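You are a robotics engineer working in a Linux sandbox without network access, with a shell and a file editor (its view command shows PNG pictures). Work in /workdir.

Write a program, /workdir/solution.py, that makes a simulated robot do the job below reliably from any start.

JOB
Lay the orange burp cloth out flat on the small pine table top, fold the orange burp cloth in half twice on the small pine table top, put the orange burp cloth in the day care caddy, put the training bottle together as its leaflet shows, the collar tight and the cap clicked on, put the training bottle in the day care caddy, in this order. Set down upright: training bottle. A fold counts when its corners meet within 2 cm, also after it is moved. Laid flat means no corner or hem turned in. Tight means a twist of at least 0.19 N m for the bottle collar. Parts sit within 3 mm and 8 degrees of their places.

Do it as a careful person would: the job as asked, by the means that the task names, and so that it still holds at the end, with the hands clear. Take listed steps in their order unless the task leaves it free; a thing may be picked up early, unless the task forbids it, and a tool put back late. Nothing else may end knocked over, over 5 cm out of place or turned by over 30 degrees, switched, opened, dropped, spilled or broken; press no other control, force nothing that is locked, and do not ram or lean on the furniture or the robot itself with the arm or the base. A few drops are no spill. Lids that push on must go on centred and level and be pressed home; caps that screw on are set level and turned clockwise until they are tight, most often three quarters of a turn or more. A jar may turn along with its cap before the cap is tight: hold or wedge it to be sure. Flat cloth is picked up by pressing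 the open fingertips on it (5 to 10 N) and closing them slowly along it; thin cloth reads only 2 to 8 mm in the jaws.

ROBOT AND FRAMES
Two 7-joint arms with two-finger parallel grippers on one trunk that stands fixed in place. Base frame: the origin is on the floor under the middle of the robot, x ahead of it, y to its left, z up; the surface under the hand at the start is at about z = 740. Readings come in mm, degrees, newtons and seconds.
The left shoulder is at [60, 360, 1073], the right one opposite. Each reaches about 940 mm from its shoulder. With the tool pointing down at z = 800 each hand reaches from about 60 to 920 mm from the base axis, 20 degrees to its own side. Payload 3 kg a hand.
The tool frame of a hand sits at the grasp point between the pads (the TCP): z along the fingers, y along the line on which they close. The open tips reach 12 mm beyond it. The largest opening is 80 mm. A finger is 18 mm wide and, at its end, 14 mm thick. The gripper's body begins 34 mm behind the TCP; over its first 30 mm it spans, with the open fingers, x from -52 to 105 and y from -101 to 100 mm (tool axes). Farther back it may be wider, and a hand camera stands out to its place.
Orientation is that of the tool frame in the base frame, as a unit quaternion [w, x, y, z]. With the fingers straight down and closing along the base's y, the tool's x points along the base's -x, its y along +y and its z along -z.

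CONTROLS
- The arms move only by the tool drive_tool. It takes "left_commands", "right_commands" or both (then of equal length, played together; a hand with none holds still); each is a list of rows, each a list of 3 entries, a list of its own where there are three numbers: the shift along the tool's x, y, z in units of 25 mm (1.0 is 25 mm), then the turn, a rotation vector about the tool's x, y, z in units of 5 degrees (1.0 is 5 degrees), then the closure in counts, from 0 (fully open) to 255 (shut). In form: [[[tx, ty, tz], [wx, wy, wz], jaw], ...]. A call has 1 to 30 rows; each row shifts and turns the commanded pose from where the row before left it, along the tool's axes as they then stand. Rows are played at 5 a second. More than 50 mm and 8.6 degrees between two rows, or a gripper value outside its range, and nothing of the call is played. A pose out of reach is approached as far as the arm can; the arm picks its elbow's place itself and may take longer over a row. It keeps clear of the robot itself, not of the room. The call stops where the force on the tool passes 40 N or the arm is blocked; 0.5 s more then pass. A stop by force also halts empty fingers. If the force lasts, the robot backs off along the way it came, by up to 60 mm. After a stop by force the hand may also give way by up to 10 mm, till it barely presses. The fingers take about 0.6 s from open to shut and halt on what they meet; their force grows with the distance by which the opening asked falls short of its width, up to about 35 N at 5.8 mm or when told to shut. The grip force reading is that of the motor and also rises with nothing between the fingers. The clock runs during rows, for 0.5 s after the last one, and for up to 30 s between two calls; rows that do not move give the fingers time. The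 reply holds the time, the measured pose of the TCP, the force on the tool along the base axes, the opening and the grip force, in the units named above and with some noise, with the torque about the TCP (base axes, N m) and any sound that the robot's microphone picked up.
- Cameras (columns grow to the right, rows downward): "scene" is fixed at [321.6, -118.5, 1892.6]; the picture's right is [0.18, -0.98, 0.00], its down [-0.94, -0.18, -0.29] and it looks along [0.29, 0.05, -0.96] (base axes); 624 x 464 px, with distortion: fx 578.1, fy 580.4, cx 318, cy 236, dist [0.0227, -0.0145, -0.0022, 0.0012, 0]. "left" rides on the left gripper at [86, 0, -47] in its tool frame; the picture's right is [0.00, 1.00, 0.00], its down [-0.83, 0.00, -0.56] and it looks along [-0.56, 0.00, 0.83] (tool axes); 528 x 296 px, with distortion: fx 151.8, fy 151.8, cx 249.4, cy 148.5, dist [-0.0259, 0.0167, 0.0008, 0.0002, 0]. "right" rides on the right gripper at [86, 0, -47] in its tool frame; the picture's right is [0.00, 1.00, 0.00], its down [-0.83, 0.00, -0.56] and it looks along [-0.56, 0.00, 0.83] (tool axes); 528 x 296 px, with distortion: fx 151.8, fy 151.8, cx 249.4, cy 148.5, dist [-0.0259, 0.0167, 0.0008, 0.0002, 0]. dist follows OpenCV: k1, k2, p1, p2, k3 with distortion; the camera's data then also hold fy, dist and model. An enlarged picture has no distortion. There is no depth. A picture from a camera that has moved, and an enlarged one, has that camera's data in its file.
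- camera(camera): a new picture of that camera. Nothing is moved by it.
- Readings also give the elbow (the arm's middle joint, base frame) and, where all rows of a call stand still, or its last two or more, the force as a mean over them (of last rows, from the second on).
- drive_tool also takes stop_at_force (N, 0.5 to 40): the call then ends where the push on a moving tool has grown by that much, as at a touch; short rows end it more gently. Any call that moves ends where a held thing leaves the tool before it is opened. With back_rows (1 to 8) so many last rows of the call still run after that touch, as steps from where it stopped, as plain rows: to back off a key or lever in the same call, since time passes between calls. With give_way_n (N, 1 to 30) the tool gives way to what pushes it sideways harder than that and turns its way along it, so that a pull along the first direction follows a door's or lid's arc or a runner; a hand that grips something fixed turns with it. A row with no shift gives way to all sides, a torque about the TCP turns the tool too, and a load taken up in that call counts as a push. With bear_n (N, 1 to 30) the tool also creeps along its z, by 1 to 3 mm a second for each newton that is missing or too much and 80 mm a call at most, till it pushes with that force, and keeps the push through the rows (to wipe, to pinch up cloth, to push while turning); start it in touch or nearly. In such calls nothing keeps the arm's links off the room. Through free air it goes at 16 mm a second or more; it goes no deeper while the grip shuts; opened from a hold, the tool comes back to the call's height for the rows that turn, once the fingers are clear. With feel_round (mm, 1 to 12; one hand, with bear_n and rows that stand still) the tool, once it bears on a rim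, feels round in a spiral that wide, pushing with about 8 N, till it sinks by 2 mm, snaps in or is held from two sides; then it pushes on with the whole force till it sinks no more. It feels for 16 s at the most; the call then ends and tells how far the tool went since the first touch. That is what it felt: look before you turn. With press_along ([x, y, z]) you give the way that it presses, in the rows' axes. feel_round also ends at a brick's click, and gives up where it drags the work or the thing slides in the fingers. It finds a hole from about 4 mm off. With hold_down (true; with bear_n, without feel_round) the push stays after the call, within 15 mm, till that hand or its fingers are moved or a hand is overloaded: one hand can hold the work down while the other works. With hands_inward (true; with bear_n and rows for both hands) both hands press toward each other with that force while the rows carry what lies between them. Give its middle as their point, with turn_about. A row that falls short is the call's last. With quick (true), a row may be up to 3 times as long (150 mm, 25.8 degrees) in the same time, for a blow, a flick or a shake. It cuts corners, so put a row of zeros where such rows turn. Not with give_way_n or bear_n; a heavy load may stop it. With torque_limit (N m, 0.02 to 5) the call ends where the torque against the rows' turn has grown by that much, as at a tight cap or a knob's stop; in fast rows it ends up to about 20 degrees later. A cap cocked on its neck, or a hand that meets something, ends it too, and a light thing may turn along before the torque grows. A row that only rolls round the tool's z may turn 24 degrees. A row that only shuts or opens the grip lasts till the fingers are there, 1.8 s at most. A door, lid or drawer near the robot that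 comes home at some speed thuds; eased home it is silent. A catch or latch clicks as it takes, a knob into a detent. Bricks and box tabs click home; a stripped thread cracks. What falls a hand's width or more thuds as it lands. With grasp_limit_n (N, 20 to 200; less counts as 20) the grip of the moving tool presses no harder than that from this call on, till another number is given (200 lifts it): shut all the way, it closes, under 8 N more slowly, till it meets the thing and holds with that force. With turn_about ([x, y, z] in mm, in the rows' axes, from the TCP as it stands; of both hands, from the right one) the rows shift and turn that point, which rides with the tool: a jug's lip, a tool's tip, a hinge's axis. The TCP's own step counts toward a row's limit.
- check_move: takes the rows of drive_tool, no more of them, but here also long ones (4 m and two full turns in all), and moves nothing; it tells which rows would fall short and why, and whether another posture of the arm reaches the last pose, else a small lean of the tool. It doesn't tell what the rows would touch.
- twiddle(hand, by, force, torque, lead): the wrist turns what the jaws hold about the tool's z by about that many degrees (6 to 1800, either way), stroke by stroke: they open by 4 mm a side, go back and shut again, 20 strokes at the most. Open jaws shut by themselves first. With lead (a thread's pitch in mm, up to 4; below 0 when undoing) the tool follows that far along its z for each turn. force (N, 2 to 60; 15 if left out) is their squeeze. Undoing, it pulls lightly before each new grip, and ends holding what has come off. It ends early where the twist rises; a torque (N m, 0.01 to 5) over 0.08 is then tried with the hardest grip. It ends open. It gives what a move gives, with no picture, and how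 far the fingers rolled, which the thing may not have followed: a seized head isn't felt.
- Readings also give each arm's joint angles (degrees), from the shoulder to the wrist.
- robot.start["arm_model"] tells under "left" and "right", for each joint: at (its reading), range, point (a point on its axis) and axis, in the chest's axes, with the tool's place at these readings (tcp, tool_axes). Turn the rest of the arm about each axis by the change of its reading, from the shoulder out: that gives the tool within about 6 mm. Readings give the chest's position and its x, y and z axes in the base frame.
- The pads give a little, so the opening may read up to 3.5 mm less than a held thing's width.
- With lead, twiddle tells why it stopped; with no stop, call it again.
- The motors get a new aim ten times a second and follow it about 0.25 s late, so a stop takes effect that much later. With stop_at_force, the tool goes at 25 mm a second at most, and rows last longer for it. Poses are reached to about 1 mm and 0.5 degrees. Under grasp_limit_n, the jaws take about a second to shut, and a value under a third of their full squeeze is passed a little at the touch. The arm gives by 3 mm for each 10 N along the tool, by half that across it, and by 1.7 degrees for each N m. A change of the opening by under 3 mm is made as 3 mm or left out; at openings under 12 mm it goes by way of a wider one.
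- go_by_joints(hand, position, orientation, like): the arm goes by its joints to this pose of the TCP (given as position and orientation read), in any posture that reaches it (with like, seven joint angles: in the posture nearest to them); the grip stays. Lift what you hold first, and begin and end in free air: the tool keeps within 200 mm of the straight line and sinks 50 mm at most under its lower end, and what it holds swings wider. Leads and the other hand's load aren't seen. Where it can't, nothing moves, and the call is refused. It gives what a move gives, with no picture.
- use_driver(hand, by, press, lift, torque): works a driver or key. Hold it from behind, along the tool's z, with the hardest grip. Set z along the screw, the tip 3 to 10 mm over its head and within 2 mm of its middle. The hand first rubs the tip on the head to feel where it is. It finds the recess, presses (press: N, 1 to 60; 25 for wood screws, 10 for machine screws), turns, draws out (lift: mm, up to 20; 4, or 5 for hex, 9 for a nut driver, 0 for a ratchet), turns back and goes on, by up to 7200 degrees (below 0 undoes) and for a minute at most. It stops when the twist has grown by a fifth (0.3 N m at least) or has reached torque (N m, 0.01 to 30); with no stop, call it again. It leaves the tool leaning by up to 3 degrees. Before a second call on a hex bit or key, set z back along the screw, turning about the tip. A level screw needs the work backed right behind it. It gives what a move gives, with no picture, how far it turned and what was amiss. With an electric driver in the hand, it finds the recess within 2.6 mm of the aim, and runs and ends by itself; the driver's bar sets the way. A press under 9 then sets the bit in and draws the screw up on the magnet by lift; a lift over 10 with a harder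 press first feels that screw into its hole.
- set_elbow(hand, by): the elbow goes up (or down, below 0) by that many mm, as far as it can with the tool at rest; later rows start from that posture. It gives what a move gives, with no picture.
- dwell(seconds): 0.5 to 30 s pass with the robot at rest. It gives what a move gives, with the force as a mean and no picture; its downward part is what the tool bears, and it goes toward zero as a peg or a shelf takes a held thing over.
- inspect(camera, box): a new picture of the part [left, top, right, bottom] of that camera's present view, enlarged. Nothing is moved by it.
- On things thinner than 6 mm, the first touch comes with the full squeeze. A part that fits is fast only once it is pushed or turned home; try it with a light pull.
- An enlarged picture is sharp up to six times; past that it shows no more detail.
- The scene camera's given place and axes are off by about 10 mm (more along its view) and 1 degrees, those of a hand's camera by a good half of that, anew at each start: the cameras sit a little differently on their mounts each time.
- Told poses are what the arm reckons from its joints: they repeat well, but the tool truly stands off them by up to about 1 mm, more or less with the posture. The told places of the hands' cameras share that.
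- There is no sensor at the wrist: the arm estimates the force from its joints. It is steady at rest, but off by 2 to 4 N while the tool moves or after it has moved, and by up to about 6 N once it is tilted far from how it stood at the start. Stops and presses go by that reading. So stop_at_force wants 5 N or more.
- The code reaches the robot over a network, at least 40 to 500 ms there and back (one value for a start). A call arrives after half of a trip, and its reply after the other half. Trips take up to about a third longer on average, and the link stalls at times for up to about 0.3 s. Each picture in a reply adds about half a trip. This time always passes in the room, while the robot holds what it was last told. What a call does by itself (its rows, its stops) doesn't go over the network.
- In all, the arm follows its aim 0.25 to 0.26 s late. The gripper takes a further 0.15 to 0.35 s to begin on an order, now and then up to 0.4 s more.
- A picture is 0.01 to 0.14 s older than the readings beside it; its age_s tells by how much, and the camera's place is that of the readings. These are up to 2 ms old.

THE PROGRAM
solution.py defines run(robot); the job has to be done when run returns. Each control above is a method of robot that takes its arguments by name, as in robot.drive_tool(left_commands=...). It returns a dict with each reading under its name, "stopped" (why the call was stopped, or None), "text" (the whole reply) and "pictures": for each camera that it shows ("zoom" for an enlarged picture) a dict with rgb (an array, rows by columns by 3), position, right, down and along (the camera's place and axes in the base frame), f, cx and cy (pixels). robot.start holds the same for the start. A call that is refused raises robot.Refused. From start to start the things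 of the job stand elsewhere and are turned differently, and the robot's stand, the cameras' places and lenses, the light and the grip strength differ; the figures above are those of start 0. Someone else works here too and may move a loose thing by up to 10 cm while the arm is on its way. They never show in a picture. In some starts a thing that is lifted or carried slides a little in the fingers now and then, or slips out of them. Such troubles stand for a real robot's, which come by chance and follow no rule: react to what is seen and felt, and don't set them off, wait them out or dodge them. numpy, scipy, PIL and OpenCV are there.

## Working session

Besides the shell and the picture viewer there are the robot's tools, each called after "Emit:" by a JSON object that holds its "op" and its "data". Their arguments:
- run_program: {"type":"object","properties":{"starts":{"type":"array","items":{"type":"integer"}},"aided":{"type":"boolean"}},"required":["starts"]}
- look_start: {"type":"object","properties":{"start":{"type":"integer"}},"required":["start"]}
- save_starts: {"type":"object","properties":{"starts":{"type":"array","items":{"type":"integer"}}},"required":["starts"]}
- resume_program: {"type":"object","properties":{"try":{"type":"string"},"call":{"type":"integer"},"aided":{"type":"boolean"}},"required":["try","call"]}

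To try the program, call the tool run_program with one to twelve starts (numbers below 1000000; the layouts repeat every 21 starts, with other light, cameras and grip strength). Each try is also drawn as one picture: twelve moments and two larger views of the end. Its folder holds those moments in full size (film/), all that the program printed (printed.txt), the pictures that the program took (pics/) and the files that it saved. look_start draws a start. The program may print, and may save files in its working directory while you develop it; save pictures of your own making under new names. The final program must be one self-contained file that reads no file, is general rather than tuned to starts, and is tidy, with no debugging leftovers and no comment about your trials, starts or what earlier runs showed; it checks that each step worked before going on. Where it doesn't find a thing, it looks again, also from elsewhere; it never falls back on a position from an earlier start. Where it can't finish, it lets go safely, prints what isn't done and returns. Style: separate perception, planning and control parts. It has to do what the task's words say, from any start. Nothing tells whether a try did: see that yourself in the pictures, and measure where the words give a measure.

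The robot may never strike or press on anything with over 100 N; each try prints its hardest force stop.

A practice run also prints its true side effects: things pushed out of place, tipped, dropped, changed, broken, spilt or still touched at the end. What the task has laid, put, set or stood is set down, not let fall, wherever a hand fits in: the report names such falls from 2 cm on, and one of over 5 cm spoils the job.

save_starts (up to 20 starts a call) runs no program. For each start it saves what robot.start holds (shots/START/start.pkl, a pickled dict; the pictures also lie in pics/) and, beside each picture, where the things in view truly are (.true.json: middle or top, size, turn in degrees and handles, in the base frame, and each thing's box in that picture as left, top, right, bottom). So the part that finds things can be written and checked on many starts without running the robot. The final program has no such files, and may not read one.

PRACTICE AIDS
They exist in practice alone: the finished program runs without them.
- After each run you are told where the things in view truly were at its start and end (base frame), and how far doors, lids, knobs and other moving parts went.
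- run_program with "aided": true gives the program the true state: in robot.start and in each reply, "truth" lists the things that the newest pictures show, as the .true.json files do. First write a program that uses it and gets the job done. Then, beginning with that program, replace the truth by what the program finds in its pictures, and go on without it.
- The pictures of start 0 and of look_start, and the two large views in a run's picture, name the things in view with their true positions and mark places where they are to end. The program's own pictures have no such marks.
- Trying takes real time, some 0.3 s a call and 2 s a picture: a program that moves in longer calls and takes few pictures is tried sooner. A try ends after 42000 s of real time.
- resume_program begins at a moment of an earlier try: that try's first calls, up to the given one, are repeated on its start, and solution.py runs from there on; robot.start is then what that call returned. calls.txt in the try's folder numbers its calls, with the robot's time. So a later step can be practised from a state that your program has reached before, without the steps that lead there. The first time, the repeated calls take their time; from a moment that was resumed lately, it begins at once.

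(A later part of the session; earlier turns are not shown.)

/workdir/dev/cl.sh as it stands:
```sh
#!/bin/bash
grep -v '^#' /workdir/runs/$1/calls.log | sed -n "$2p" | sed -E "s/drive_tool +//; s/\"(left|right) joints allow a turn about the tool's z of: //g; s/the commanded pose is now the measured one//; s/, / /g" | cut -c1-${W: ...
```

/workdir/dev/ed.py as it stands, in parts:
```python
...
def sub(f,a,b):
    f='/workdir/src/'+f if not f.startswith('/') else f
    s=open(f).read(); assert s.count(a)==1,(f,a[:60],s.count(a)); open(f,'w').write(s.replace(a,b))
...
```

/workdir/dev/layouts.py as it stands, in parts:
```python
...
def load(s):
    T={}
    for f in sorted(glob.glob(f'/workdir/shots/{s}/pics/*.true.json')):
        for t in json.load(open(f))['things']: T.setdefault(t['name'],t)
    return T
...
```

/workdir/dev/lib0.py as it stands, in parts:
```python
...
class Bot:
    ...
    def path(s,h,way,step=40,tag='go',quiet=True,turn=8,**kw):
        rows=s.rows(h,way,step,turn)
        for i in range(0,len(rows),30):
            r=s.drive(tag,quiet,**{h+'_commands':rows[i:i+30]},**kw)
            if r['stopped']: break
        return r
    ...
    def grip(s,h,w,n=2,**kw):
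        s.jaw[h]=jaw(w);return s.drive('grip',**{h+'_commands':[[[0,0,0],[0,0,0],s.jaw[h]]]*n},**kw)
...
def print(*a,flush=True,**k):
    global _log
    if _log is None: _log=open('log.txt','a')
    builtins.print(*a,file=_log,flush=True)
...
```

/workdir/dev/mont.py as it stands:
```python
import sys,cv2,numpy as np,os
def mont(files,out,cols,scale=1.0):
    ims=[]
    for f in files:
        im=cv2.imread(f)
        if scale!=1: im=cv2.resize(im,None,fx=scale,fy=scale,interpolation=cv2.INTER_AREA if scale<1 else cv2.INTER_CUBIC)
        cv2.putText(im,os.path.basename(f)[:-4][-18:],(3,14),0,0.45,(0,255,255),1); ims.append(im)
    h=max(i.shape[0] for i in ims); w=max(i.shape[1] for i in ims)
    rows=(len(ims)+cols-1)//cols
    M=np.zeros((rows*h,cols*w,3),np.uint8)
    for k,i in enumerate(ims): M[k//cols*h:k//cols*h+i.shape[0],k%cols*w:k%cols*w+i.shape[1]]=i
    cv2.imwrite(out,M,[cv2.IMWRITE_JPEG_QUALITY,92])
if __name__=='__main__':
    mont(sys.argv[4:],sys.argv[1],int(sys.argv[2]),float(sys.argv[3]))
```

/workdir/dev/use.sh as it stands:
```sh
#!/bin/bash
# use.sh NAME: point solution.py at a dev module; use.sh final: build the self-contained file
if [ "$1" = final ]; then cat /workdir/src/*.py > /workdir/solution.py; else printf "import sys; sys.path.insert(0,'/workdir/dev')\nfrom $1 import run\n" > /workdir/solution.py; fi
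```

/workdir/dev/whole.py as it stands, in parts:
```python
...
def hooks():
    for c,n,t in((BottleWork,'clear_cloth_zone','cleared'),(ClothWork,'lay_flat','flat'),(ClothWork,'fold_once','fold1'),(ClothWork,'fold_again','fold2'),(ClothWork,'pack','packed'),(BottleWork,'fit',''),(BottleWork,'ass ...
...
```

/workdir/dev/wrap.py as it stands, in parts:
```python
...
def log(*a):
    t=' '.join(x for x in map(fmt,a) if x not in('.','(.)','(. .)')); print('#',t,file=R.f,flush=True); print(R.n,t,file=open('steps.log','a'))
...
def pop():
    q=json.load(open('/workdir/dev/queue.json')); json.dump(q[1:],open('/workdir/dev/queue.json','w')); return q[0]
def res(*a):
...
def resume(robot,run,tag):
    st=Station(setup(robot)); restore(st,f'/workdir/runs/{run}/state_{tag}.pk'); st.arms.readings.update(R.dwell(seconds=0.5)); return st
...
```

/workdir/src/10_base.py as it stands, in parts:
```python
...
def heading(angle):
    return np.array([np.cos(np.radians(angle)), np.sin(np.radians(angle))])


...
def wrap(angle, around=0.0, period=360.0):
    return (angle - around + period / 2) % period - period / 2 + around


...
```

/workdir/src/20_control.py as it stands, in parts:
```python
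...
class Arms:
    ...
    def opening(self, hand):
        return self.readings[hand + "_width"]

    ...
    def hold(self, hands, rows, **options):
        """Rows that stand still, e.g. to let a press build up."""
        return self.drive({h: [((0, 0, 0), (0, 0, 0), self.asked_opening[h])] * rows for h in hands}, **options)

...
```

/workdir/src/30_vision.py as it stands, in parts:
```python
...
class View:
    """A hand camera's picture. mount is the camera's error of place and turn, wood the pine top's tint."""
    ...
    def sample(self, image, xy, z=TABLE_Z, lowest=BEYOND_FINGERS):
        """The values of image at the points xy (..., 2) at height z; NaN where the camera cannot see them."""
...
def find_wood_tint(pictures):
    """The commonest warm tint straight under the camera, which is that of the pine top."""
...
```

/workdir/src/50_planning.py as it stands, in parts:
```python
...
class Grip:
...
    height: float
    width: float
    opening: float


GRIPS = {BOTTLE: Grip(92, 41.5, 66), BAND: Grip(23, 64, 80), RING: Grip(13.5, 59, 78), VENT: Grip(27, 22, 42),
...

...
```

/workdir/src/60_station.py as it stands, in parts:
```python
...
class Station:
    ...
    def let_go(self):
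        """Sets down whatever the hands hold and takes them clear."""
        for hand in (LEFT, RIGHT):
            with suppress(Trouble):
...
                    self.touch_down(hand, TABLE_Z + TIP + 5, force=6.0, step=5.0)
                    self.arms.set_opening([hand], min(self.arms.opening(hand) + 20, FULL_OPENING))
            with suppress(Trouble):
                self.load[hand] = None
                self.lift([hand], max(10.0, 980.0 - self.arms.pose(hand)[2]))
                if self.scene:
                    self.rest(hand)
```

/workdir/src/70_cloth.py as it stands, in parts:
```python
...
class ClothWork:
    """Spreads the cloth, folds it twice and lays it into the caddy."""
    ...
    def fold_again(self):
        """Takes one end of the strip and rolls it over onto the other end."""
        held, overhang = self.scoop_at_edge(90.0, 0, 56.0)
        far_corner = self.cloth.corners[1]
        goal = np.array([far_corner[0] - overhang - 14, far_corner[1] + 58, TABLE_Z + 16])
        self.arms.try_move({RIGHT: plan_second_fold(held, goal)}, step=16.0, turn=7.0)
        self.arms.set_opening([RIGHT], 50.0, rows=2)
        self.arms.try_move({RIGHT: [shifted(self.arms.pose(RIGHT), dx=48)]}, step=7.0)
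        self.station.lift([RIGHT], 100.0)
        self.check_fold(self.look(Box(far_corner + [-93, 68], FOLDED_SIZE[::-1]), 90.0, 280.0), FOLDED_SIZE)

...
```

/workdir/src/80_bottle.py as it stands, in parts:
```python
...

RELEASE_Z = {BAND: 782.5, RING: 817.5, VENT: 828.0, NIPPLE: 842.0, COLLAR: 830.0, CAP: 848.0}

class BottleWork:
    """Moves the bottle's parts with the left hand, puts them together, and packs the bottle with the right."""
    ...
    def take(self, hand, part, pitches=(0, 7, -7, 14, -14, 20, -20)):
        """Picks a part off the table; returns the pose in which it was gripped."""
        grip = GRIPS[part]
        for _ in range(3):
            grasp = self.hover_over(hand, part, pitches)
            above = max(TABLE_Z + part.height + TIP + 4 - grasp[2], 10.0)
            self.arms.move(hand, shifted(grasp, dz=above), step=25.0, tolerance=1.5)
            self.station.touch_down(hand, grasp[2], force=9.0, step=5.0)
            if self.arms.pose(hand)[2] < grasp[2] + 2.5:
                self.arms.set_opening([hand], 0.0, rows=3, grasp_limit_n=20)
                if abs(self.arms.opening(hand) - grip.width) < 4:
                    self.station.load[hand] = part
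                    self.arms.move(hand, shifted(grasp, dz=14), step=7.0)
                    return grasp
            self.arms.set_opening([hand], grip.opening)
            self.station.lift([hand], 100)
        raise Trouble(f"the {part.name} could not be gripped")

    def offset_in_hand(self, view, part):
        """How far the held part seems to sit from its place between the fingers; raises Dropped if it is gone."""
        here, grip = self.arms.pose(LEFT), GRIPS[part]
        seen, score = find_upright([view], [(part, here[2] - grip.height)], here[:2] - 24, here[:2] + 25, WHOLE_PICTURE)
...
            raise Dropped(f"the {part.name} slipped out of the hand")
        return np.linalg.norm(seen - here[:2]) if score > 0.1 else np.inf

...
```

```bash
cd /workdir && python - <<'E'
import sys; sys.path.insert(0,'/workdir/dev')
from ed import *
sub('50_planning.py',"NIPPLE: Grip(17, 27, 48, closed=27), COLLAR: Grip(22, 52.5, 72), CAP: Grip(28, 46, 66),\n         WHOLE: Grip(124, 51, 72)}","NIPPLE: Grip(33, 10.5, 40), COLLAR: Grip(22, 52.5, 72), CAP: Grip(28, 46, 66), WHOLE: Grip(124, 51, 72)}")
sub('50_planning.py','''    """How a part is held: the TCP's height over its base, its width there, and the openings before and in the hold."""''','''    """How a part is held: the TCP's height over its base, its width there, and the opening before the hold."""''')
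sub('50_planning.py',"    closed: float = 0.0\n","")
sub('60_station.py',"if 0.6 < self.arms.opening(hand) and self.arms.asked_opening[hand] <= GRIPS[NIPPLE].closed:","if self.arms.opening(hand) > self.arms.asked_opening[hand] + 0.6 and not self.arms.asked_opening[hand]:")
sub('60_station.py',"if self.arms.opening(hand) > self.arms.asked_opening[hand] + 0.6 and not self.arms.asked_opening[hand]:","if self.arms.asked_opening[hand] == 0 and self.arms.opening(hand) > 0.6:")
sub('80_bottle.py',"grip.closed, rows=3","0.0, rows=3")
sub('80_bottle.py',"if self.arms.opening(LEFT) < 0.6 * grip.width or (grip.closed and score < 0.1):","if self.arms.opening(LEFT) < 0.6 * grip.width:")
sub('80_bottle.py',"NIPPLE: 841.0","NIPPLE: 842.0")
sub('70_cloth.py',"far_corner[0] - overhang - 7.5,","far_corner[0] - overhang - 14,")
E
cat > dev/e4.py <<'E'
from wrap import *
import wrap,whole
def run(robot):
    q=pop(); st=resume(robot,q['run'],q['tag']); whole.hooks(); b=BottleWork(st); c=ClothWork(st)
    try: exec(q['do'],dict(globals(),st=st,b=b,c=c,a=st.arms,R=wrap.R))
    except Trouble as e: log('TROUBLE',str(e)); print('TROUBLE',e); traceback.print_exc(file=open('trouble.txt','w'))
E
cat > dev/q.py <<'E'
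import sys,json
a=sys.argv[1:]; json.dump([dict(run=a[i],tag=a[i+1],do=a[i+2]) for i in range(0,len(a),3)],open('/workdir/dev/queue.json','w'))
E
dev/use.sh e4; python dev/q.py 093_start0 vent "[b.fit(p) for p in (NIPPLE,COLLAR,CAP)]; st.scene.places[WHOLE]=st.scene.places.pop(BOTTLE); keep(st,'assembled'); b.pack(); st.rest(LEFT,RIGHT)"
```

```text
(no output)
```

Emit:
{"op": "resume_program", "data": {"try": "093_start0", "call": 365, "aided": true}}

```text
start 0: the program ran to its end; ended at 890 s after 158 calls; force stops 0; side effects: none; picture: runs/095_start0/film.png
truly, at the start (base frame, mm): orange burp cloth middle [529.0, -68.0, 751.0], its own corners [[441.0, -174.0, 741.0], [679.0, -225.0, 745.0], [620.0, 39.0, 741.0], [379.0, 89.0, 742.0]], 60% lying open; small pine table top top [710.0, -82.0, 740.0], turned 90.0 degrees; day caddy top [570.0, -395.0, 744.0], turned -90.0 degrees; training bottle middle [588.0, 118.0, 789.0], turned 34.0 degrees; name band middle [740.0, 122.0, 749.0], turned 53.0 degrees; handle ring middle [458.0, 172.0, 757.0], turned 69.0 degrees; air vent middle [418.0, 339.0, 751.0], turned -42.0 degrees; bottle nipple middle [567.0, 296.0, 758.0], turned 58.0 degrees; bottle collar middle [659.0, 233.0, 752.0], turned 110.0 degrees; travel cap middle [829.0, 279.0, 761.0], turned -152.0 degrees; day care caddy middle [570.0, -395.0, 770.0], turned -90.0 degrees; lemon bar middle [500.0, 483.0, 754.0], turned -89.0 degrees; chocolate chip blondie middle [610.0, 483.0, 754.0], turned -93.0 degrees; small baking sheet middle [555.0, 520.0, 746.0], turned -90.0 degrees
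truly, at the end (base frame, mm): orange burp cloth middle [584.0, -396.0, 747.0], its own corners [[495.0, -330.0, 746.0], [494.0, -331.0, 745.0], [492.0, -343.0, 748.0], [487.0, -339.0, 747.0]], 27% lying open; small pine table top top [710.0, -82.0, 740.0], turned 90.0 degrees; day caddy top [570.0, -395.0, 744.0], turned -90.0 degrees; training bottle middle [470.0, -6.0, 789.0], turned 32.0 degrees; name band middle [471.0, -6.0, 754.0], turned -5.0 degrees; handle ring middle [470.0, -6.0, 835.0], turned 88.0 degrees; air vent middle [470.0, -6.0, 839.0], turned -45.0 degrees; bottle nipple middle [470.0, -6.0, 859.0], turned 49.0 degrees; bottle collar middle [470.0, -6.0, 839.0], turned -150.0 degrees; travel cap middle [828.0, 280.0, 761.0], turned 147.0 degrees; bottle leaflet middle [922.0, -21.0, 873.0], turned -92.0 degrees; chocolate chip blondie middle [610.0, 483.0, 754.0], turned -93.0 degrees; raspberry bar middle [610.0, 558.0, 754.0], turned -91.0 degrees; day care caddy middle [570.0, -395.0, 770.0], turned -90.0 degrees; small baking sheet middle [555.0, 520.0, 746.0], turned -90.0 degrees; lemon bar middle [500.0, 483.0, 754.0], turned -89.0 degrees
TROUBLE the cap could not be put on the bottle
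```

```bash
cd /workdir && d=$(ls -d runs/* | tail -1); echo $d; grep -v "find_handles" $d/steps.log | sed -E 's/ \[[^]]*\] \[[^]]*\] (2.00 )?->/ ->/' | cut -c1-150
```

```text
runs/095_start0
4 find_upright ((nipple 740.00)) -> ([566.5 295.9] 0.83) (err [-0.5 -0.1] tz 740.00 tilt 0)
4 hover_over left nipple (0) -> [566.5 295.9 773.  -82.3   0.   -0. ]
8 take left nipple (0) -> [566.5 295.9 773.  -82.3   0.   -0. ]
12 find_upright ((name band 744.00) (handle ring 818.00)) -> ([464.2  -1.8] 0.45) (err [0.2 0.2] tz 745.00 tilt 0)
12 find_upright ((nipple 872.80)) -> ([463.6  -0.7] 0.49) (err [-0.4  1.3] tz 870.00 tilt 2)
12 offset_in_hand nipple -> 1.60
12 bring_over_bottle nipple -86.82 -> [464.2  -1.8 905.  -86.8   0.    0. ]
17 lower_onto_bottle nipple [464.2  -1.8 905.  -86.8   0.    0. ] -> True
23 find_upright ((name band 744.00) (handle ring 818.00)) -> ([463.7  -0.3] 0.45) (err [-0.3  1.7] tz 745.00 tilt 0)
23 find_upright ((nipple 840.00)) -> ([463.9  -1.1] 0.71) (err [-0.1  0.9] tz 841.00 tilt 0)
23 sits_right nipple -> True
23 fit nipple -> None
23 KEEP nipple 23
26 find_upright ((collar 740.00)) -> ([658.7 232.7] 0.81) (err [-0.3 -0.3] tz 740.00 tilt 0)
26 hover_over left collar (0) -> [658.7 232.7 762.  -87.    0.   -0. ]
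30 take left collar (0) -> [658.7 232.7 762.  -87.    0.   -0. ]
34 find_upright ((name band 744.00) (handle ring 818.00)) -> ([464.2  -0.8] 0.44) (err [0.2 1.2] tz 745.00 tilt 0)
34 find_upright ((collar 898.50)) -> ([463.8  -0.2] 0.49) (err [-0.2 -0.2] tz 898.00 tilt 0)
34 offset_in_hand collar -> 0.71
34 bring_over_bottle collar 63.25 -> [464.2  -0.8 921.   63.2   0.    0. ]
37 lower_onto_bottle collar [464.2  -0.8 921.   63.2   0.    0. ] -> True
39 roll 300.00 12.00 -> (299.96 None)
44 roll -300.32 22.00 -> (-300.63 None)
50 roll 300.00 2.00 -> (96.33 stopped in row 19 (left hand): the torque grew by the amount asked; the commanded pose is now the measured one)
54 roll -96.85 22.00 -> (-97.62 None)
59 roll 300.00 2.00 -> (12.46 stopped in row 7 (left hand): the torque grew by the amount asked; the commanded pose is now the measured one)
60 screw_collar_tight -> None
65 find_upright ((name band 744.00) (handle ring 818.00)) -> ([470.7  -5.6] 0.34) (err [-0.3  0.4] tz 745.00 tilt 0)
65 find_upright ((collar 826.00)) -> ([470.9  -5.6] 0.66) (err [0.9 0.4] tz 827.00 tilt 0)
65 sits_right collar -> True
65 fit collar -> None
65 KEEP collar 65
68 find_upright ((cap 740.00)) -> ([829.2 278.7] 0.69) (err [ 0.2 -0.3] tz 740.00 tilt 0)
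68 hover_over left cap (0) -> [829.2 278.7 768.  -31.    0.   -0. ]
72 take left cap (0) -> [829.2 278.7 768.  -31.    0.   -0. ]
76 find_upright ((name band 744.00) (handle ring 818.00)) -> ([469.9  -6.1] 0.33) (err [-1.1 -0.1] tz 745.00 tilt 0)
76 find_upright ((cap 898.70)) -> ([470.3   6.8] 0.11) (err [-0.7 12.8] tz 898.00 tilt 0)
76 offset_in_hand cap -> 12.75
76 bring_over_bottle cap -86.68 -> None
84 set_down cap [829.2 278.7] 0.00 118.97 -> None
86 find_upright ((cap 740.00)) -> ([828.5 278.4] 0.67) (err [-0.5 -0.6] tz 740.00 tilt 0)
86 hover_over left cap (0) -> [828.5 278.4 768.  -91.   -0.   -0. ]
90 take left cap (0) -> [828.5 278.4 768.  -91.   -0.   -0. ]
94 find_upright ((name band 744.00) (handle ring 818.00)) -> ([469.9  -6.1] 0.33) (err [-1.1 -0.1] tz 745.00 tilt 0)
94 find_upright ((cap 898.50)) -> ([469.7  10.2] 0.12) (err [-0.3 15.2] tz 898.00 tilt 1)
94 offset_in_hand cap -> 16.51
94 bring_over_bottle cap -86.77 -> None
102 set_down cap [828.5 278.4] 0.00 179.03 -> None
104 find_upright ((cap 740.00)) -> ([827.7 279.9] 0.68) (err [-0.3 -0.1] tz 740.00 tilt 0)
104 hover_over left cap (0) -> [827.7 279.9 768.  -91.1  -0.   -0. ]
108 take left cap (0) -> [827.7 279.9 768.  -91.1  -0.   -0. ]
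112 find_upright ((name band 744.00) (handle ring 818.00)) -> ([469.9  -5.9] 0.33) (err [-1.1  0.1] tz 745.00 tilt 0)
112 find_upright ((cap 899.00)) -> ([469.4  11.5] 0.11) (err [-0.6 17.5] tz 898.00 tilt 0)
112 offset_in_hand cap -> 17.01
112 bring_over_bottle cap -86.77 -> None
120 set_down cap [827.7 279.9] 0.00 179.06 -> None
122 find_upright ((cap 740.00)) -> ([827.7 281.4] 0.68) (err [-0.3  0.4] tz 740.00 tilt 0)
122 hover_over left cap (0) -> [827.7 281.4 768.  -91.   -0.   -0. ]
126 take left cap (0) -> [827.7 281.4 768.  -91.   -0.   -0. ]
131 find_upright ((name band 744.00) (handle ring 818.00)) -> ([469.7  -5.4] 0.33) (err [-1.3  0.6] tz 745.00 tilt 0)
131 find_upright ((cap 898.20)) -> ([468.9  12.8] 0.11) (err [-0.1 18.8] tz 898.00 tilt 0)
131 offset_in_hand cap -> 18.01
131 bring_over_bottle cap -86.75 -> None
140 set_down cap [827.7 281.4] 0.00 178.95 -> None
142 find_upright ((cap 740.00)) -> ([827.2 280.7] 0.67) (err [-0.8 -0.3] tz 740.00 tilt 0)
142 hover_over left cap (0) -> [827.2 280.7 768.  -90.8  -0.   -0. ]
146 take left cap (0) -> [827.2 280.7 768.  -90.8  -0.   -0. ]
150 find_upright ((name band 744.00) (handle ring 818.00)) -> ([470.2  -5.9] 0.33) (err [-0.8  0.1] tz 745.00 tilt 0)
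150 find_upright ((cap 899.10)) -> ([469.6   6.7] 0.13) (err [-0.4 11.7] tz 900.00 tilt 0)
150 offset_in_hand cap -> 11.52
150 bring_over_bottle cap -86.72 -> None
158 set_down cap [827.2 280.7] 0.00 178.84 -> None
158 ! fit cap the cap could not be put on the bottle
158 TROUBLE the cap could not be put on the bottle
```

```bash
cd /workdir && W=210 dev/cl.sh 095_start0 36,62 | sed -E 's/ E\[[^]]*\]//; s/\[\[[-0-9. ]*\]"\]//'; ls runs/095_start0/pics | grep png | head -14 | tr '\n' ' '
```

```text
36 670.0 {'stop_at_force': 7.0} l[12] [463.9 -1.2 857.7] F[-0.7 0.6 -1.7] Tz0.03 w53.0 g20.1 
37 671.5 {'stop_at_force': 6.0} l[4] [463.7 -1.1 852.0] F[-0.6 0.2 -0.7] Tz0.05 w53.0 g20.2 
38 672.9 {'bear_n': 10} l[3] [464.2 -1.9 851.9] F[-2.6 2.1 11.2] Tz0.01 w53.0 g19.9 
39 678.6 {'bear_n': 10} l[25] [465.1 -2.0 848.5] F[0.0 -0.1 11.1] Tz-0.14 w52.9 g19.9 
40 679.6 l[1] [465.4 -1.8 848.4] F[1.0 -0.5 8.0] Tz-0.16 w52.9 g19.7 
41 681.3 l[1] [465.4 -1.7 848.5] F[-1.0 -0.2 -0.9] Tz-0.16 w57.9 g0.1 
42 682.7 l[3] [464.2 -0.7 870.2] F[0.0 1.1 -3.2] Tz-0.19 w57.9 g0.0 
43 683.6 l[1] [465.2 -2.1 874.1] F[-0.3 0.8 -2.5] Tz-0.18 w57.9 g0.1 
44 687.4 l[14] [465.4 -2.0 874.0] F[-1.6 1.4 -0.6] Tz0.09 w57.9 g0.0 
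45 689.2 l[3] [465.0 -1.4 863.2] F[-1.7 0.5 -0.2] Tz0.18 w50.0 g0.0 
46 690.6 {'bear_n': 6} l[3] [465.7 -2.2 857.9] F[-1.5 0.3 4.1] Tz0.09 w50.0 g0.1 
47 692.6 {'grasp_limit_n': 200} l[2] [465.8 -2.3 857.9] F[-0.3 0.5 3.9] Tz0.03 w42.7 g35.0 
48 694.4 {'bear_n': 30} l[5] [466.6 -3.2 857.6] F[-6.0 4.8 29.6] Tz0.0 w42.6 g35.5 
49 701.1 {'bear_n': 30 'torque_limit': 0.3} l[30] [467.7 -4.0 856.9] F[-3.4 3.2 29.7] Tz-0.09 w42.6 g34.6 
50 706.7 {'bear_n': 30 'torque_limit': 0.3} l[30] [468.2 -3.8 857.0] F[0.1 1.1 0.4] Tz0.12 w42.6 g34.7 [[260.0 -150.0]" 'stopped in row 19 (left hand): the torque grew by the amount asked; ']
51 707.6 l[1] [468.0 -3.9 857.0] F[0.6 0.9 -0.8] Tz0.12 w42.6 g34.4 
52 709.0 l[1] [468.0 -3.8 856.9] F[0.6 0.5 -1.5] Tz0.13 w57.6 g0.1 
53 710.1 l[2] [468.1 -4.0 874.8] F[-0.2 0.3 -2.4] Tz-0.07 w57.6 g0.1 
54 711.9 l[5] [468.6 -4.2 874.7] F[-0.8 0.2 -2.7] Tz0.03 w57.6 g0.0 
55 713.2 l[3] [468.7 -4.2 863.2] F[0.0 0.4 -2.0] Tz-0.05 w49.6 g0.0 
56 714.6 {'bear_n': 6} l[3] [468.9 -4.2 856.8] F[-2.2 1.9 7.1] Tz-0.07 w49.7 g0.8 
57 716.6 {'grasp_limit_n': 200} l[2] [469.0 -4.6 857.0] F[-0.1 0.8 6.8] Tz-0.06 w43.2 g34.9 
58 718.4 {'bear_n': 30} l[5] [469.7 -5.2 856.8] F[-4.2 3.6 27.9] Tz-0.11 w43.2 g34.6 
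59 720.9 {'bear_n': 30 'torque_limit': 0.3} l[30] [469.9 -5.9 856.9] F[-0.1 0.6 -0.1] Tz0.16 w43.1 g34.5 [[340.0 -60.0]" 'stopped in row 7 (left hand): the torque grew by the amount asked; ']
60 722.0 {'grasp_limit_n': 20} l[1] [470.7 -6.1 856.9] F[0.4 -0.1 0.7] Tz0.14 w54.1 g0.1 
61 723.2 l[2] [470.3 -5.7 866.3] F[-0.2 0.1 -2.4] Tz0.09 w54.1 g0.0 
62 724.3 l[2] [471.1 -6.1 906.7] F[-0.2 1.0 -2.6] Tz0.16 w54.1 g0.2 
415_zoom.png 419_zoom.png 427_zoom.png 438_zoom.png 442_zoom.png 450_zoom.png 483_zoom.png 486_zoom.png 494_zoom.png 505_zoom.png 513_zoom.png 523_zoom.png 532_zoom.png 542_zoom.png 
```

```bash
cd /workdir/runs/095_start0/pics && python ../../../dev/mont.py /tmp/m.jpg 2 1 450_zoom.png 483_zoom.png 486_zoom.png 494_zoom.png; sed -n 76,92p /workdir/dev/asm.py | cut -c1-260; grep -n -i "tight\|N m\|twist" /workdir/runs/095_start0/*.txt | head -5 | cut -c1-200; ls /workdir/runs/095_start0
```

```text
    o=dict(F=30,lim=0.45,deg=8); o.update(e:=pop()); res(e)
    b=Bot(robot); h='left'; b.jaw={'left':255,'right':0}; S=np.array([450,-90.]); b.cam('scene')
    r=b.drive('turn',left_commands=[[[0,0,0],[0,0,3],255]]*20,bear_n=6); res(r['left_position'],yaws(b)); S=b.pose(h)[0][:2]
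    b.grip(h,60,n=1,quiet=True); b.go(h,[*S,872],None,10); roll(b,h,300); b.grip(h,50,n=1,quiet=True); b.go(h,[*S,860],None,5)
    b.multi({h:[(None,None)]*3},bear_n=6,quiet=False); b.grip(h,0,n=2,grasp_limit_n=200); side(b,S,850,50); res('boss',b.pose(h)[0],b.last['left_width'],b.last['left_grasp_force'])
    b.multi({h:[(None,None)]*4},bear_n=o['F'],quiet=False)
    for i in range(12):
        r=b.drive('turn',left_commands=[[[0,0,0],[0,0,o['deg']/5],255]]*(3 if i>3 else 6)+[[[0,0,0],[0,0,0],255]]*0,bear_n=o['F'],torque_limit=o['lim'])
        q=robot.dwell(seconds=0.5) if 0 else r
        res('  ',i,r['left_position'],r['left_force'],r['left_ft_torque'],round(r['left_joint angles'][6]),[y[1:3] for y in yaws(b)],snd(r))
        if r['left_joint angles'][6]<-150: break
    r=b.r.dwell(seconds=1); res(r['left_ft_torque'],r['left_force'])
    b.rel(h,[0,0,7],4); b.grip(h,54,n=1,quiet=True); b.rel(h,[0,0,90]); roll(b,h,180); state(b,'bottle','collar','nipple'); side(b,S,850,50)
    pick(b,'cap',768,-60); b.go(h,[*S,960]); b.go(h,[*S,925],None,20); b.go(h,[*S,884],None,5); side(b,S,860,50)
    for F in (5,10,15):
        r=b.multi({h:[(None,None)]*4},bear_n=F,quiet=False); res('  cap',F,r['left_position'],r['left_force'],snd(r))
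    side(b,S,860,50); b.rel(h,[0,0,3]); b.grip(h,62,n=1,quiet=True); b.rel(h,[0,0,50]); state(b,'bottle','collar','cap'); b.grip(h,0,n=2); b.go(h,[*S,908],None,6)
calls.log
calls.txt
film
film.png
pics
printed.txt
solution.py
state_collar.pk
state_nipple.pk
steps.log
trouble.txt
```

View /tmp/m.jpg

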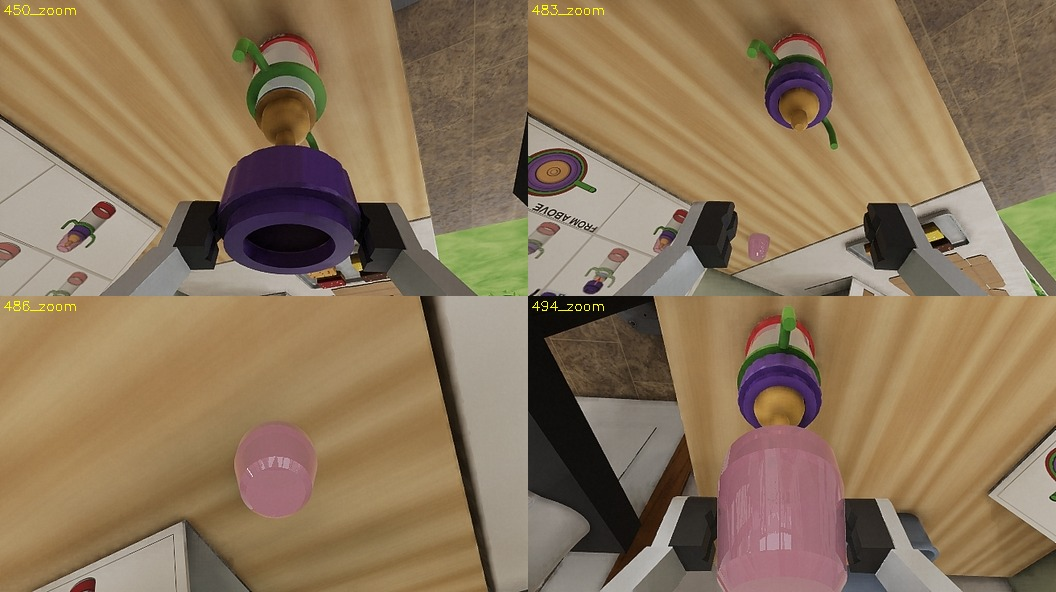

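```bash
cd /workdir && cat > /tmp/t4.py <<'E'
import sys; sys.path.insert(0,'/workdir/dev')
from wrap import *
from dataclasses import replace
for f in sorted(glob.glob('/workdir/data/1*.pkl')):
    d=pickle.load(open(f,'rb')); T=d['truth']
    cal=[d['pics'][f'cal{i}left'] for i in range(4)]; wood=find_wood_tint(cal); line=os.path.basename(f)
    if f.endswith('102.pkl'): print([k for k in d['pics'] if not k.startswith('cal')])
    vs=[View(p,wood=wood) for k,p in d['pics'].items() if not k.startswith('cal') and 'right' not in k]
    for n,r,z in(('travel cap',8,780),('bottle collar',22,760)):
        if n not in T: continue
        P=np.array(T[n]['centre'][:2])+r*heading(np.arange(0,360,15.)).T
        s=np.concatenate([np.linalg.norm(v.sample(v.tint,P,z),axis=-1) for v in vs]); s=s[np.isfinite(s)]
        line+='  %s %s'%(n[-6:],np.percentile(s,[25,50,90]).round(2).tolist() if len(s) else '')
    print(re.sub(r'(\.\d\d)\d+',r'\1',line) if (re:=__import__('re')) else '')
E
python /tmp/t4.py
python dev/q.py 095_start0 collar "
def y(t):
    st.eyes.look(LEFT); res(t,[R.truth[n]['yaw'] for n in ('training bottle','bottle collar')],R.truth['bottle collar']['foot_top_z'],a.pose(LEFT),a.readings['left_ft_torque'][2])
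p=st.scene.places[BOTTLE]; y('start'); st.travel(LEFT,pose(p,874,40),50.); a.move(LEFT,pose(p,863,40),step=5.); a.hold([LEFT],3,bear_n=6); a.set_opening([LEFT],0.,rows=2,grasp_limit_n=200); a.hold([LEFT],5,bear_n=30); y('held')
for i in range(6): b.roll(8,2.,bear_n=30); y(i)
"; : > dev/results.txt
```

```text
['caddy', 'caddyz', 'cloth', 'clothz', 'parts0', 'partsz0', 'parts1', 'partsz1', 'training bottle', 'name band', 'handle ring', 'air vent', 'bottle nipple', 'bottle collar', 'travel cap']
102.pkl  el cap [0.43, 0.45, 0.46]  collar [0.42, 0.87, 1.07]
105.pkl  el cap [0.44, 0.45, 0.46]  collar [0.72, 0.93, 1.16]
106.pkl  el cap [0.41, 0.42, 0.44]  collar [0.48, 0.71, 1.09]
107.pkl  el cap [0.42, 0.43, 0.44]  collar [0.47, 0.76, 1.04]
108.pkl  el cap [0.42, 0.43, 0.44]  collar [0.51, 0.7, 1.04]
109.pkl  el cap [0.44, 0.48, 0.5]  collar [0.61, 0.88, 1.11]
110.pkl  el cap [0.43, 0.44, 0.45]  collar [0.95, 1.0, 1.15]
114.pkl  el cap [0.45, 0.46, 0.47]  collar [0.61, 0.77, 1.11]
116.pkl  el cap [0.38, 0.43, 0.45]  collar [0.14, 0.51, 1.04]
118.pkl  el cap [0.43, 0.44, 0.45]  collar [0.46, 0.76, 1.1]
119.pkl  el cap [0.46, 0.47, 0.48]  collar [0.33, 0.9, 1.09]
121.pkl  el cap [0.43, 0.43, 0.44]  collar [0.56, 0.7, 1.02]
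122.pkl  el cap [0.45, 0.45, 0.46]  collar [0.22, 0.71, 1.06]
125.pkl  el cap [0.45, 0.46, 0.47]  collar [0.77, 0.91, 1.16]
134.pkl  el cap [0.42, 0.43, 0.45]  collar [0.66, 0.73, 1.05]
```

Emit:
{"op": "resume_program", "data": {"try": "095_start0", "call": 430, "aided": true}}

```text
start 0: the program ran to its end; ended at 750 s after 21 calls; force stops 0; side effects: tb collar is still touched; picture: runs/096_start0/film.png
truly, at the start (base frame, mm): orange burp cloth middle [529.0, -68.0, 751.0], its own corners [[441.0, -174.0, 741.0], [679.0, -225.0, 745.0], [620.0, 39.0, 741.0], [379.0, 89.0, 742.0]], 60% lying open; small pine table top top [710.0, -82.0, 740.0], turned 90.0 degrees; day caddy top [570.0, -395.0, 744.0], turned -90.0 degrees; training bottle middle [588.0, 118.0, 789.0], turned 34.0 degrees; name band middle [740.0, 122.0, 749.0], turned 53.0 degrees; handle ring middle [458.0, 172.0, 757.0], turned 69.0 degrees; air vent middle [418.0, 339.0, 751.0], turned -42.0 degrees; bottle nipple middle [567.0, 296.0, 758.0], turned 58.0 degrees; bottle collar middle [659.0, 233.0, 752.0], turned 110.0 degrees; travel cap middle [829.0, 279.0, 761.0], turned -152.0 degrees; day care caddy middle [570.0, -395.0, 770.0], turned -90.0 degrees; lemon bar middle [500.0, 483.0, 754.0], turned -89.0 degrees; chocolate chip blondie middle [610.0, 483.0, 754.0], turned -93.0 degrees; small baking sheet middle [555.0, 520.0, 746.0], turned -90.0 degrees
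truly, at the end (base frame, mm): orange burp cloth middle [584.0, -396.0, 747.0], its own corners [[495.0, -330.0, 746.0], [494.0, -331.0, 745.0], [492.0, -343.0, 748.0], [487.0, -339.0, 747.0]], 27% lying open; small pine table top top [710.0, -82.0, 740.0], turned 90.0 degrees; day caddy top [570.0, -395.0, 744.0], turned -90.0 degrees; training bottle middle [473.0, -8.0, 789.0], turned 32.0 degrees; name band middle [473.0, -8.0, 754.0], turned -5.0 degrees; handle ring middle [473.0, -8.0, 835.0], turned 88.0 degrees; bottle nipple middle [472.0, -7.0, 859.0], turned 48.0 degrees; bottle collar middle [473.0, -8.0, 838.0], turned 161.0 degrees; travel cap middle [829.0, 279.0, 761.0], turned -152.0 degrees; day care caddy middle [570.0, -395.0, 770.0], turned -90.0 degrees; bottle leaflet middle [922.0, -21.0, 873.0], turned -92.0 degrees
```

```bash
cd /workdir && cat dev/results.txt; sed -n '428,431p' runs/095_start0/calls.txt
```

```text
096 start (32.00 -150.00) (827.00 851.00) [470.5  -5.7 947.   50.3   0.2  -0.4] 0.05
096 held (32.00 -151.00) (826.00 851.00) [471.4  -6.9 856.7  40.1  -0.2  -0.3] 0.08
096 0 (32.00 -159.00) (826.00 851.00) [471.5  -7.  856.7  31.9  -0.3  -0.2] 0.00
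096 1 (32.00 -167.00) (826.00 851.00) [471.5  -7.  856.7  24.   -0.4  -0.2] 0.15
096 2 (32.00 -175.00) (826.00 850.00) [471.9  -7.3 856.5  16.   -0.4  -0.2] -0.03
096 3 (32.00 177.00) (826.00 850.00) [472.5  -8.  856.4   7.8  -0.3  -0.1] -0.11
096 4 (32.00 169.00) (826.00 850.00) [472.6  -8.  856.5   0.1  -0.5   0.1] 0.00
096 5 (32.00 161.00) (826.00 850.00) [472.6  -8.  856.4  -8.   -0.4   0.1] 0.25
428 725.5 s drive_tool
429 726.4 s drive_tool
430 726.7 s inspect
431 730.0 s drive_tool
```

```bash
cd /workdir && python dev/q.py 095_start0 collar "
def y(t):
    r=R.dwell(seconds=1.5); st.eyes.look(LEFT); res(t,[R.truth[n]['yaw'] for n in ('training bottle','bottle collar','handle ring')],a.pose(LEFT)[:4],a.readings['left_ft_torque'][2],r['left_ft_torque'][2],r['left_force'])
p=st.scene.places[BOTTLE]; st.travel(LEFT,pose(p,874,60),50.); a.move(LEFT,pose(p,863,60),step=5.); a.hold([LEFT],3,bear_n=6); a.set_opening([LEFT],0.,rows=2,grasp_limit_n=200); a.hold([LEFT],5,bear_n=30); y('held')
for i in range(14): b.roll(16,2.,bear_n=30); y(i)
res(R.truth['bottle collar'])
"; : > dev/results.txt
```

```text
(no output)
```

Emit:
{"op": "resume_program", "data": {"try": "095_start0", "call": 430, "aided": true}}

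```text
start 0: the program ran to its end; ended at 810 s after 51 calls; force stops 0; side effects: tb collar is still touched; picture: runs/097_start0/film.png
truly, at the start (base frame, mm): orange burp cloth middle [529.0, -68.0, 751.0], its own corners [[441.0, -174.0, 741.0], [679.0, -225.0, 745.0], [620.0, 39.0, 741.0], [379.0, 89.0, 742.0]], 60% lying open; small pine table top top [710.0, -82.0, 740.0], turned 90.0 degrees; day caddy top [570.0, -395.0, 744.0], turned -90.0 degrees; training bottle middle [588.0, 118.0, 789.0], turned 34.0 degrees; name band middle [740.0, 122.0, 749.0], turned 53.0 degrees; handle ring middle [458.0, 172.0, 757.0], turned 69.0 degrees; air vent middle [418.0, 339.0, 751.0], turned -42.0 degrees; bottle nipple middle [567.0, 296.0, 758.0], turned 58.0 degrees; bottle collar middle [659.0, 233.0, 752.0], turned 110.0 degrees; travel cap middle [829.0, 279.0, 761.0], turned -152.0 degrees; day care caddy middle [570.0, -395.0, 770.0], turned -90.0 degrees; lemon bar middle [500.0, 483.0, 754.0], turned -89.0 degrees; chocolate chip blondie middle [610.0, 483.0, 754.0], turned -93.0 degrees; small baking sheet middle [555.0, 520.0, 746.0], turned -90.0 degrees
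truly, at the end (base frame, mm): orange burp cloth middle [584.0, -396.0, 747.0], its own corners [[495.0, -330.0, 746.0], [494.0, -331.0, 745.0], [492.0, -343.0, 748.0], [487.0, -339.0, 747.0]], 27% lying open; small pine table top top [710.0, -82.0, 740.0], turned 90.0 degrees; day caddy top [570.0, -395.0, 744.0], turned -90.0 degrees; training bottle middle [472.0, -9.0, 789.0], turned -57.0 degrees; name band middle [473.0, -9.0, 754.0], turned -94.0 degrees; handle ring middle [473.0, -9.0, 835.0], turned -2.0 degrees; bottle nipple middle [473.0, -8.0, 859.0], turned -40.0 degrees; bottle collar middle [472.0, -9.0, 837.0], turned -14.0 degrees; travel cap middle [829.0, 279.0, 761.0], turned -152.0 degrees; day care caddy middle [570.0, -395.0, 770.0], turned -90.0 degrees; bottle leaflet middle [922.0, -21.0, 873.0], turned -92.0 degrees
```

```bash
cd /workdir && cat dev/results.txt
```

```text
097 held (32.00 -151.00 87.00) [471.8  -7.2 856.6  59.9] -0.11 -0.08 (-3.60 5.90 29.50)
097 0 (32.00 -167.00 87.00) [472.8  -8.3 856.6  44. ] 0.10 0.06 (-1.80 1.40 29.60)
097 1 (31.00 177.00 87.00) [473.4  -8.6 856.5  28.2] -0.01 -0.07 (-3.90 2.10 31.20)
097 2 (31.00 162.00 86.00) [474.1  -8.9 856.4  12.3] -0.04 -0.04 (-1.60 0.40 30.90)
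097 3 (31.00 145.00 86.00) [474.1  -9.  856.3  -3.8] 0.12 0.10 (-0.30 0.10 28.70)
097 4 (30.00 129.00 86.00) [474.2  -9.  856.2 -19.9] 0.12 0.09 (-0.40 -0.80 28.80)
097 5 (30.00 114.00 85.00) [474.1  -9.  856.1 -35.7] 0.05 0.02 (-0.50 0.40 31.80)
097 6 (30.00 98.00 85.00) [474.   -9.1 855.7 -51.6] 0.13 0.05 (-0.30 -0.80 29.40)
097 7 (28.00 81.00 83.00) [474.   -9.1 855.6 -67.4] 0.31 0.05 (-1.40 1.20 31.90)
097 8 (23.00 66.00 77.00) [473.5  -9.8 855.7 -83.4] 0.37 0.22 (-1.90 -0.90 31.20)
097 9 (7.00 50.00 62.00) [472.8  -9.9 855.8 -99.4] 0.38 0.34 (-2.60 1.30 32.90)
097 10 (-9.00 34.00 46.00) [ 472.6   -9.4  855.8 -115.3] 0.47 0.41 (-3.80 -0.10 29.80)
097 11 (-25.00 18.00 30.00) [ 472.4   -9.1  855.5 -131.4] 0.48 0.48 (-2.40 1.60 30.90)
097 12 (-41.00 2.00 14.00) [ 471.8   -9.5  855.6 -147.2] 0.37 0.30 (-3.30 -0.80 30.20)
097 13 (-57.00 -14.00 -2.00) [ 472.1   -9.1  855.6 -163.2] 0.27 0.22 (-2.40 -0.10 30.50)
097 {'name': 'bottle collar', 'centre': [472.0, -9.0, 837.0], 'size': [54.0, 54.0, 24.0], 'yaw': -14.0, 'tilt': 0, 'foot_top_z': [825.0, 850.0]}
```

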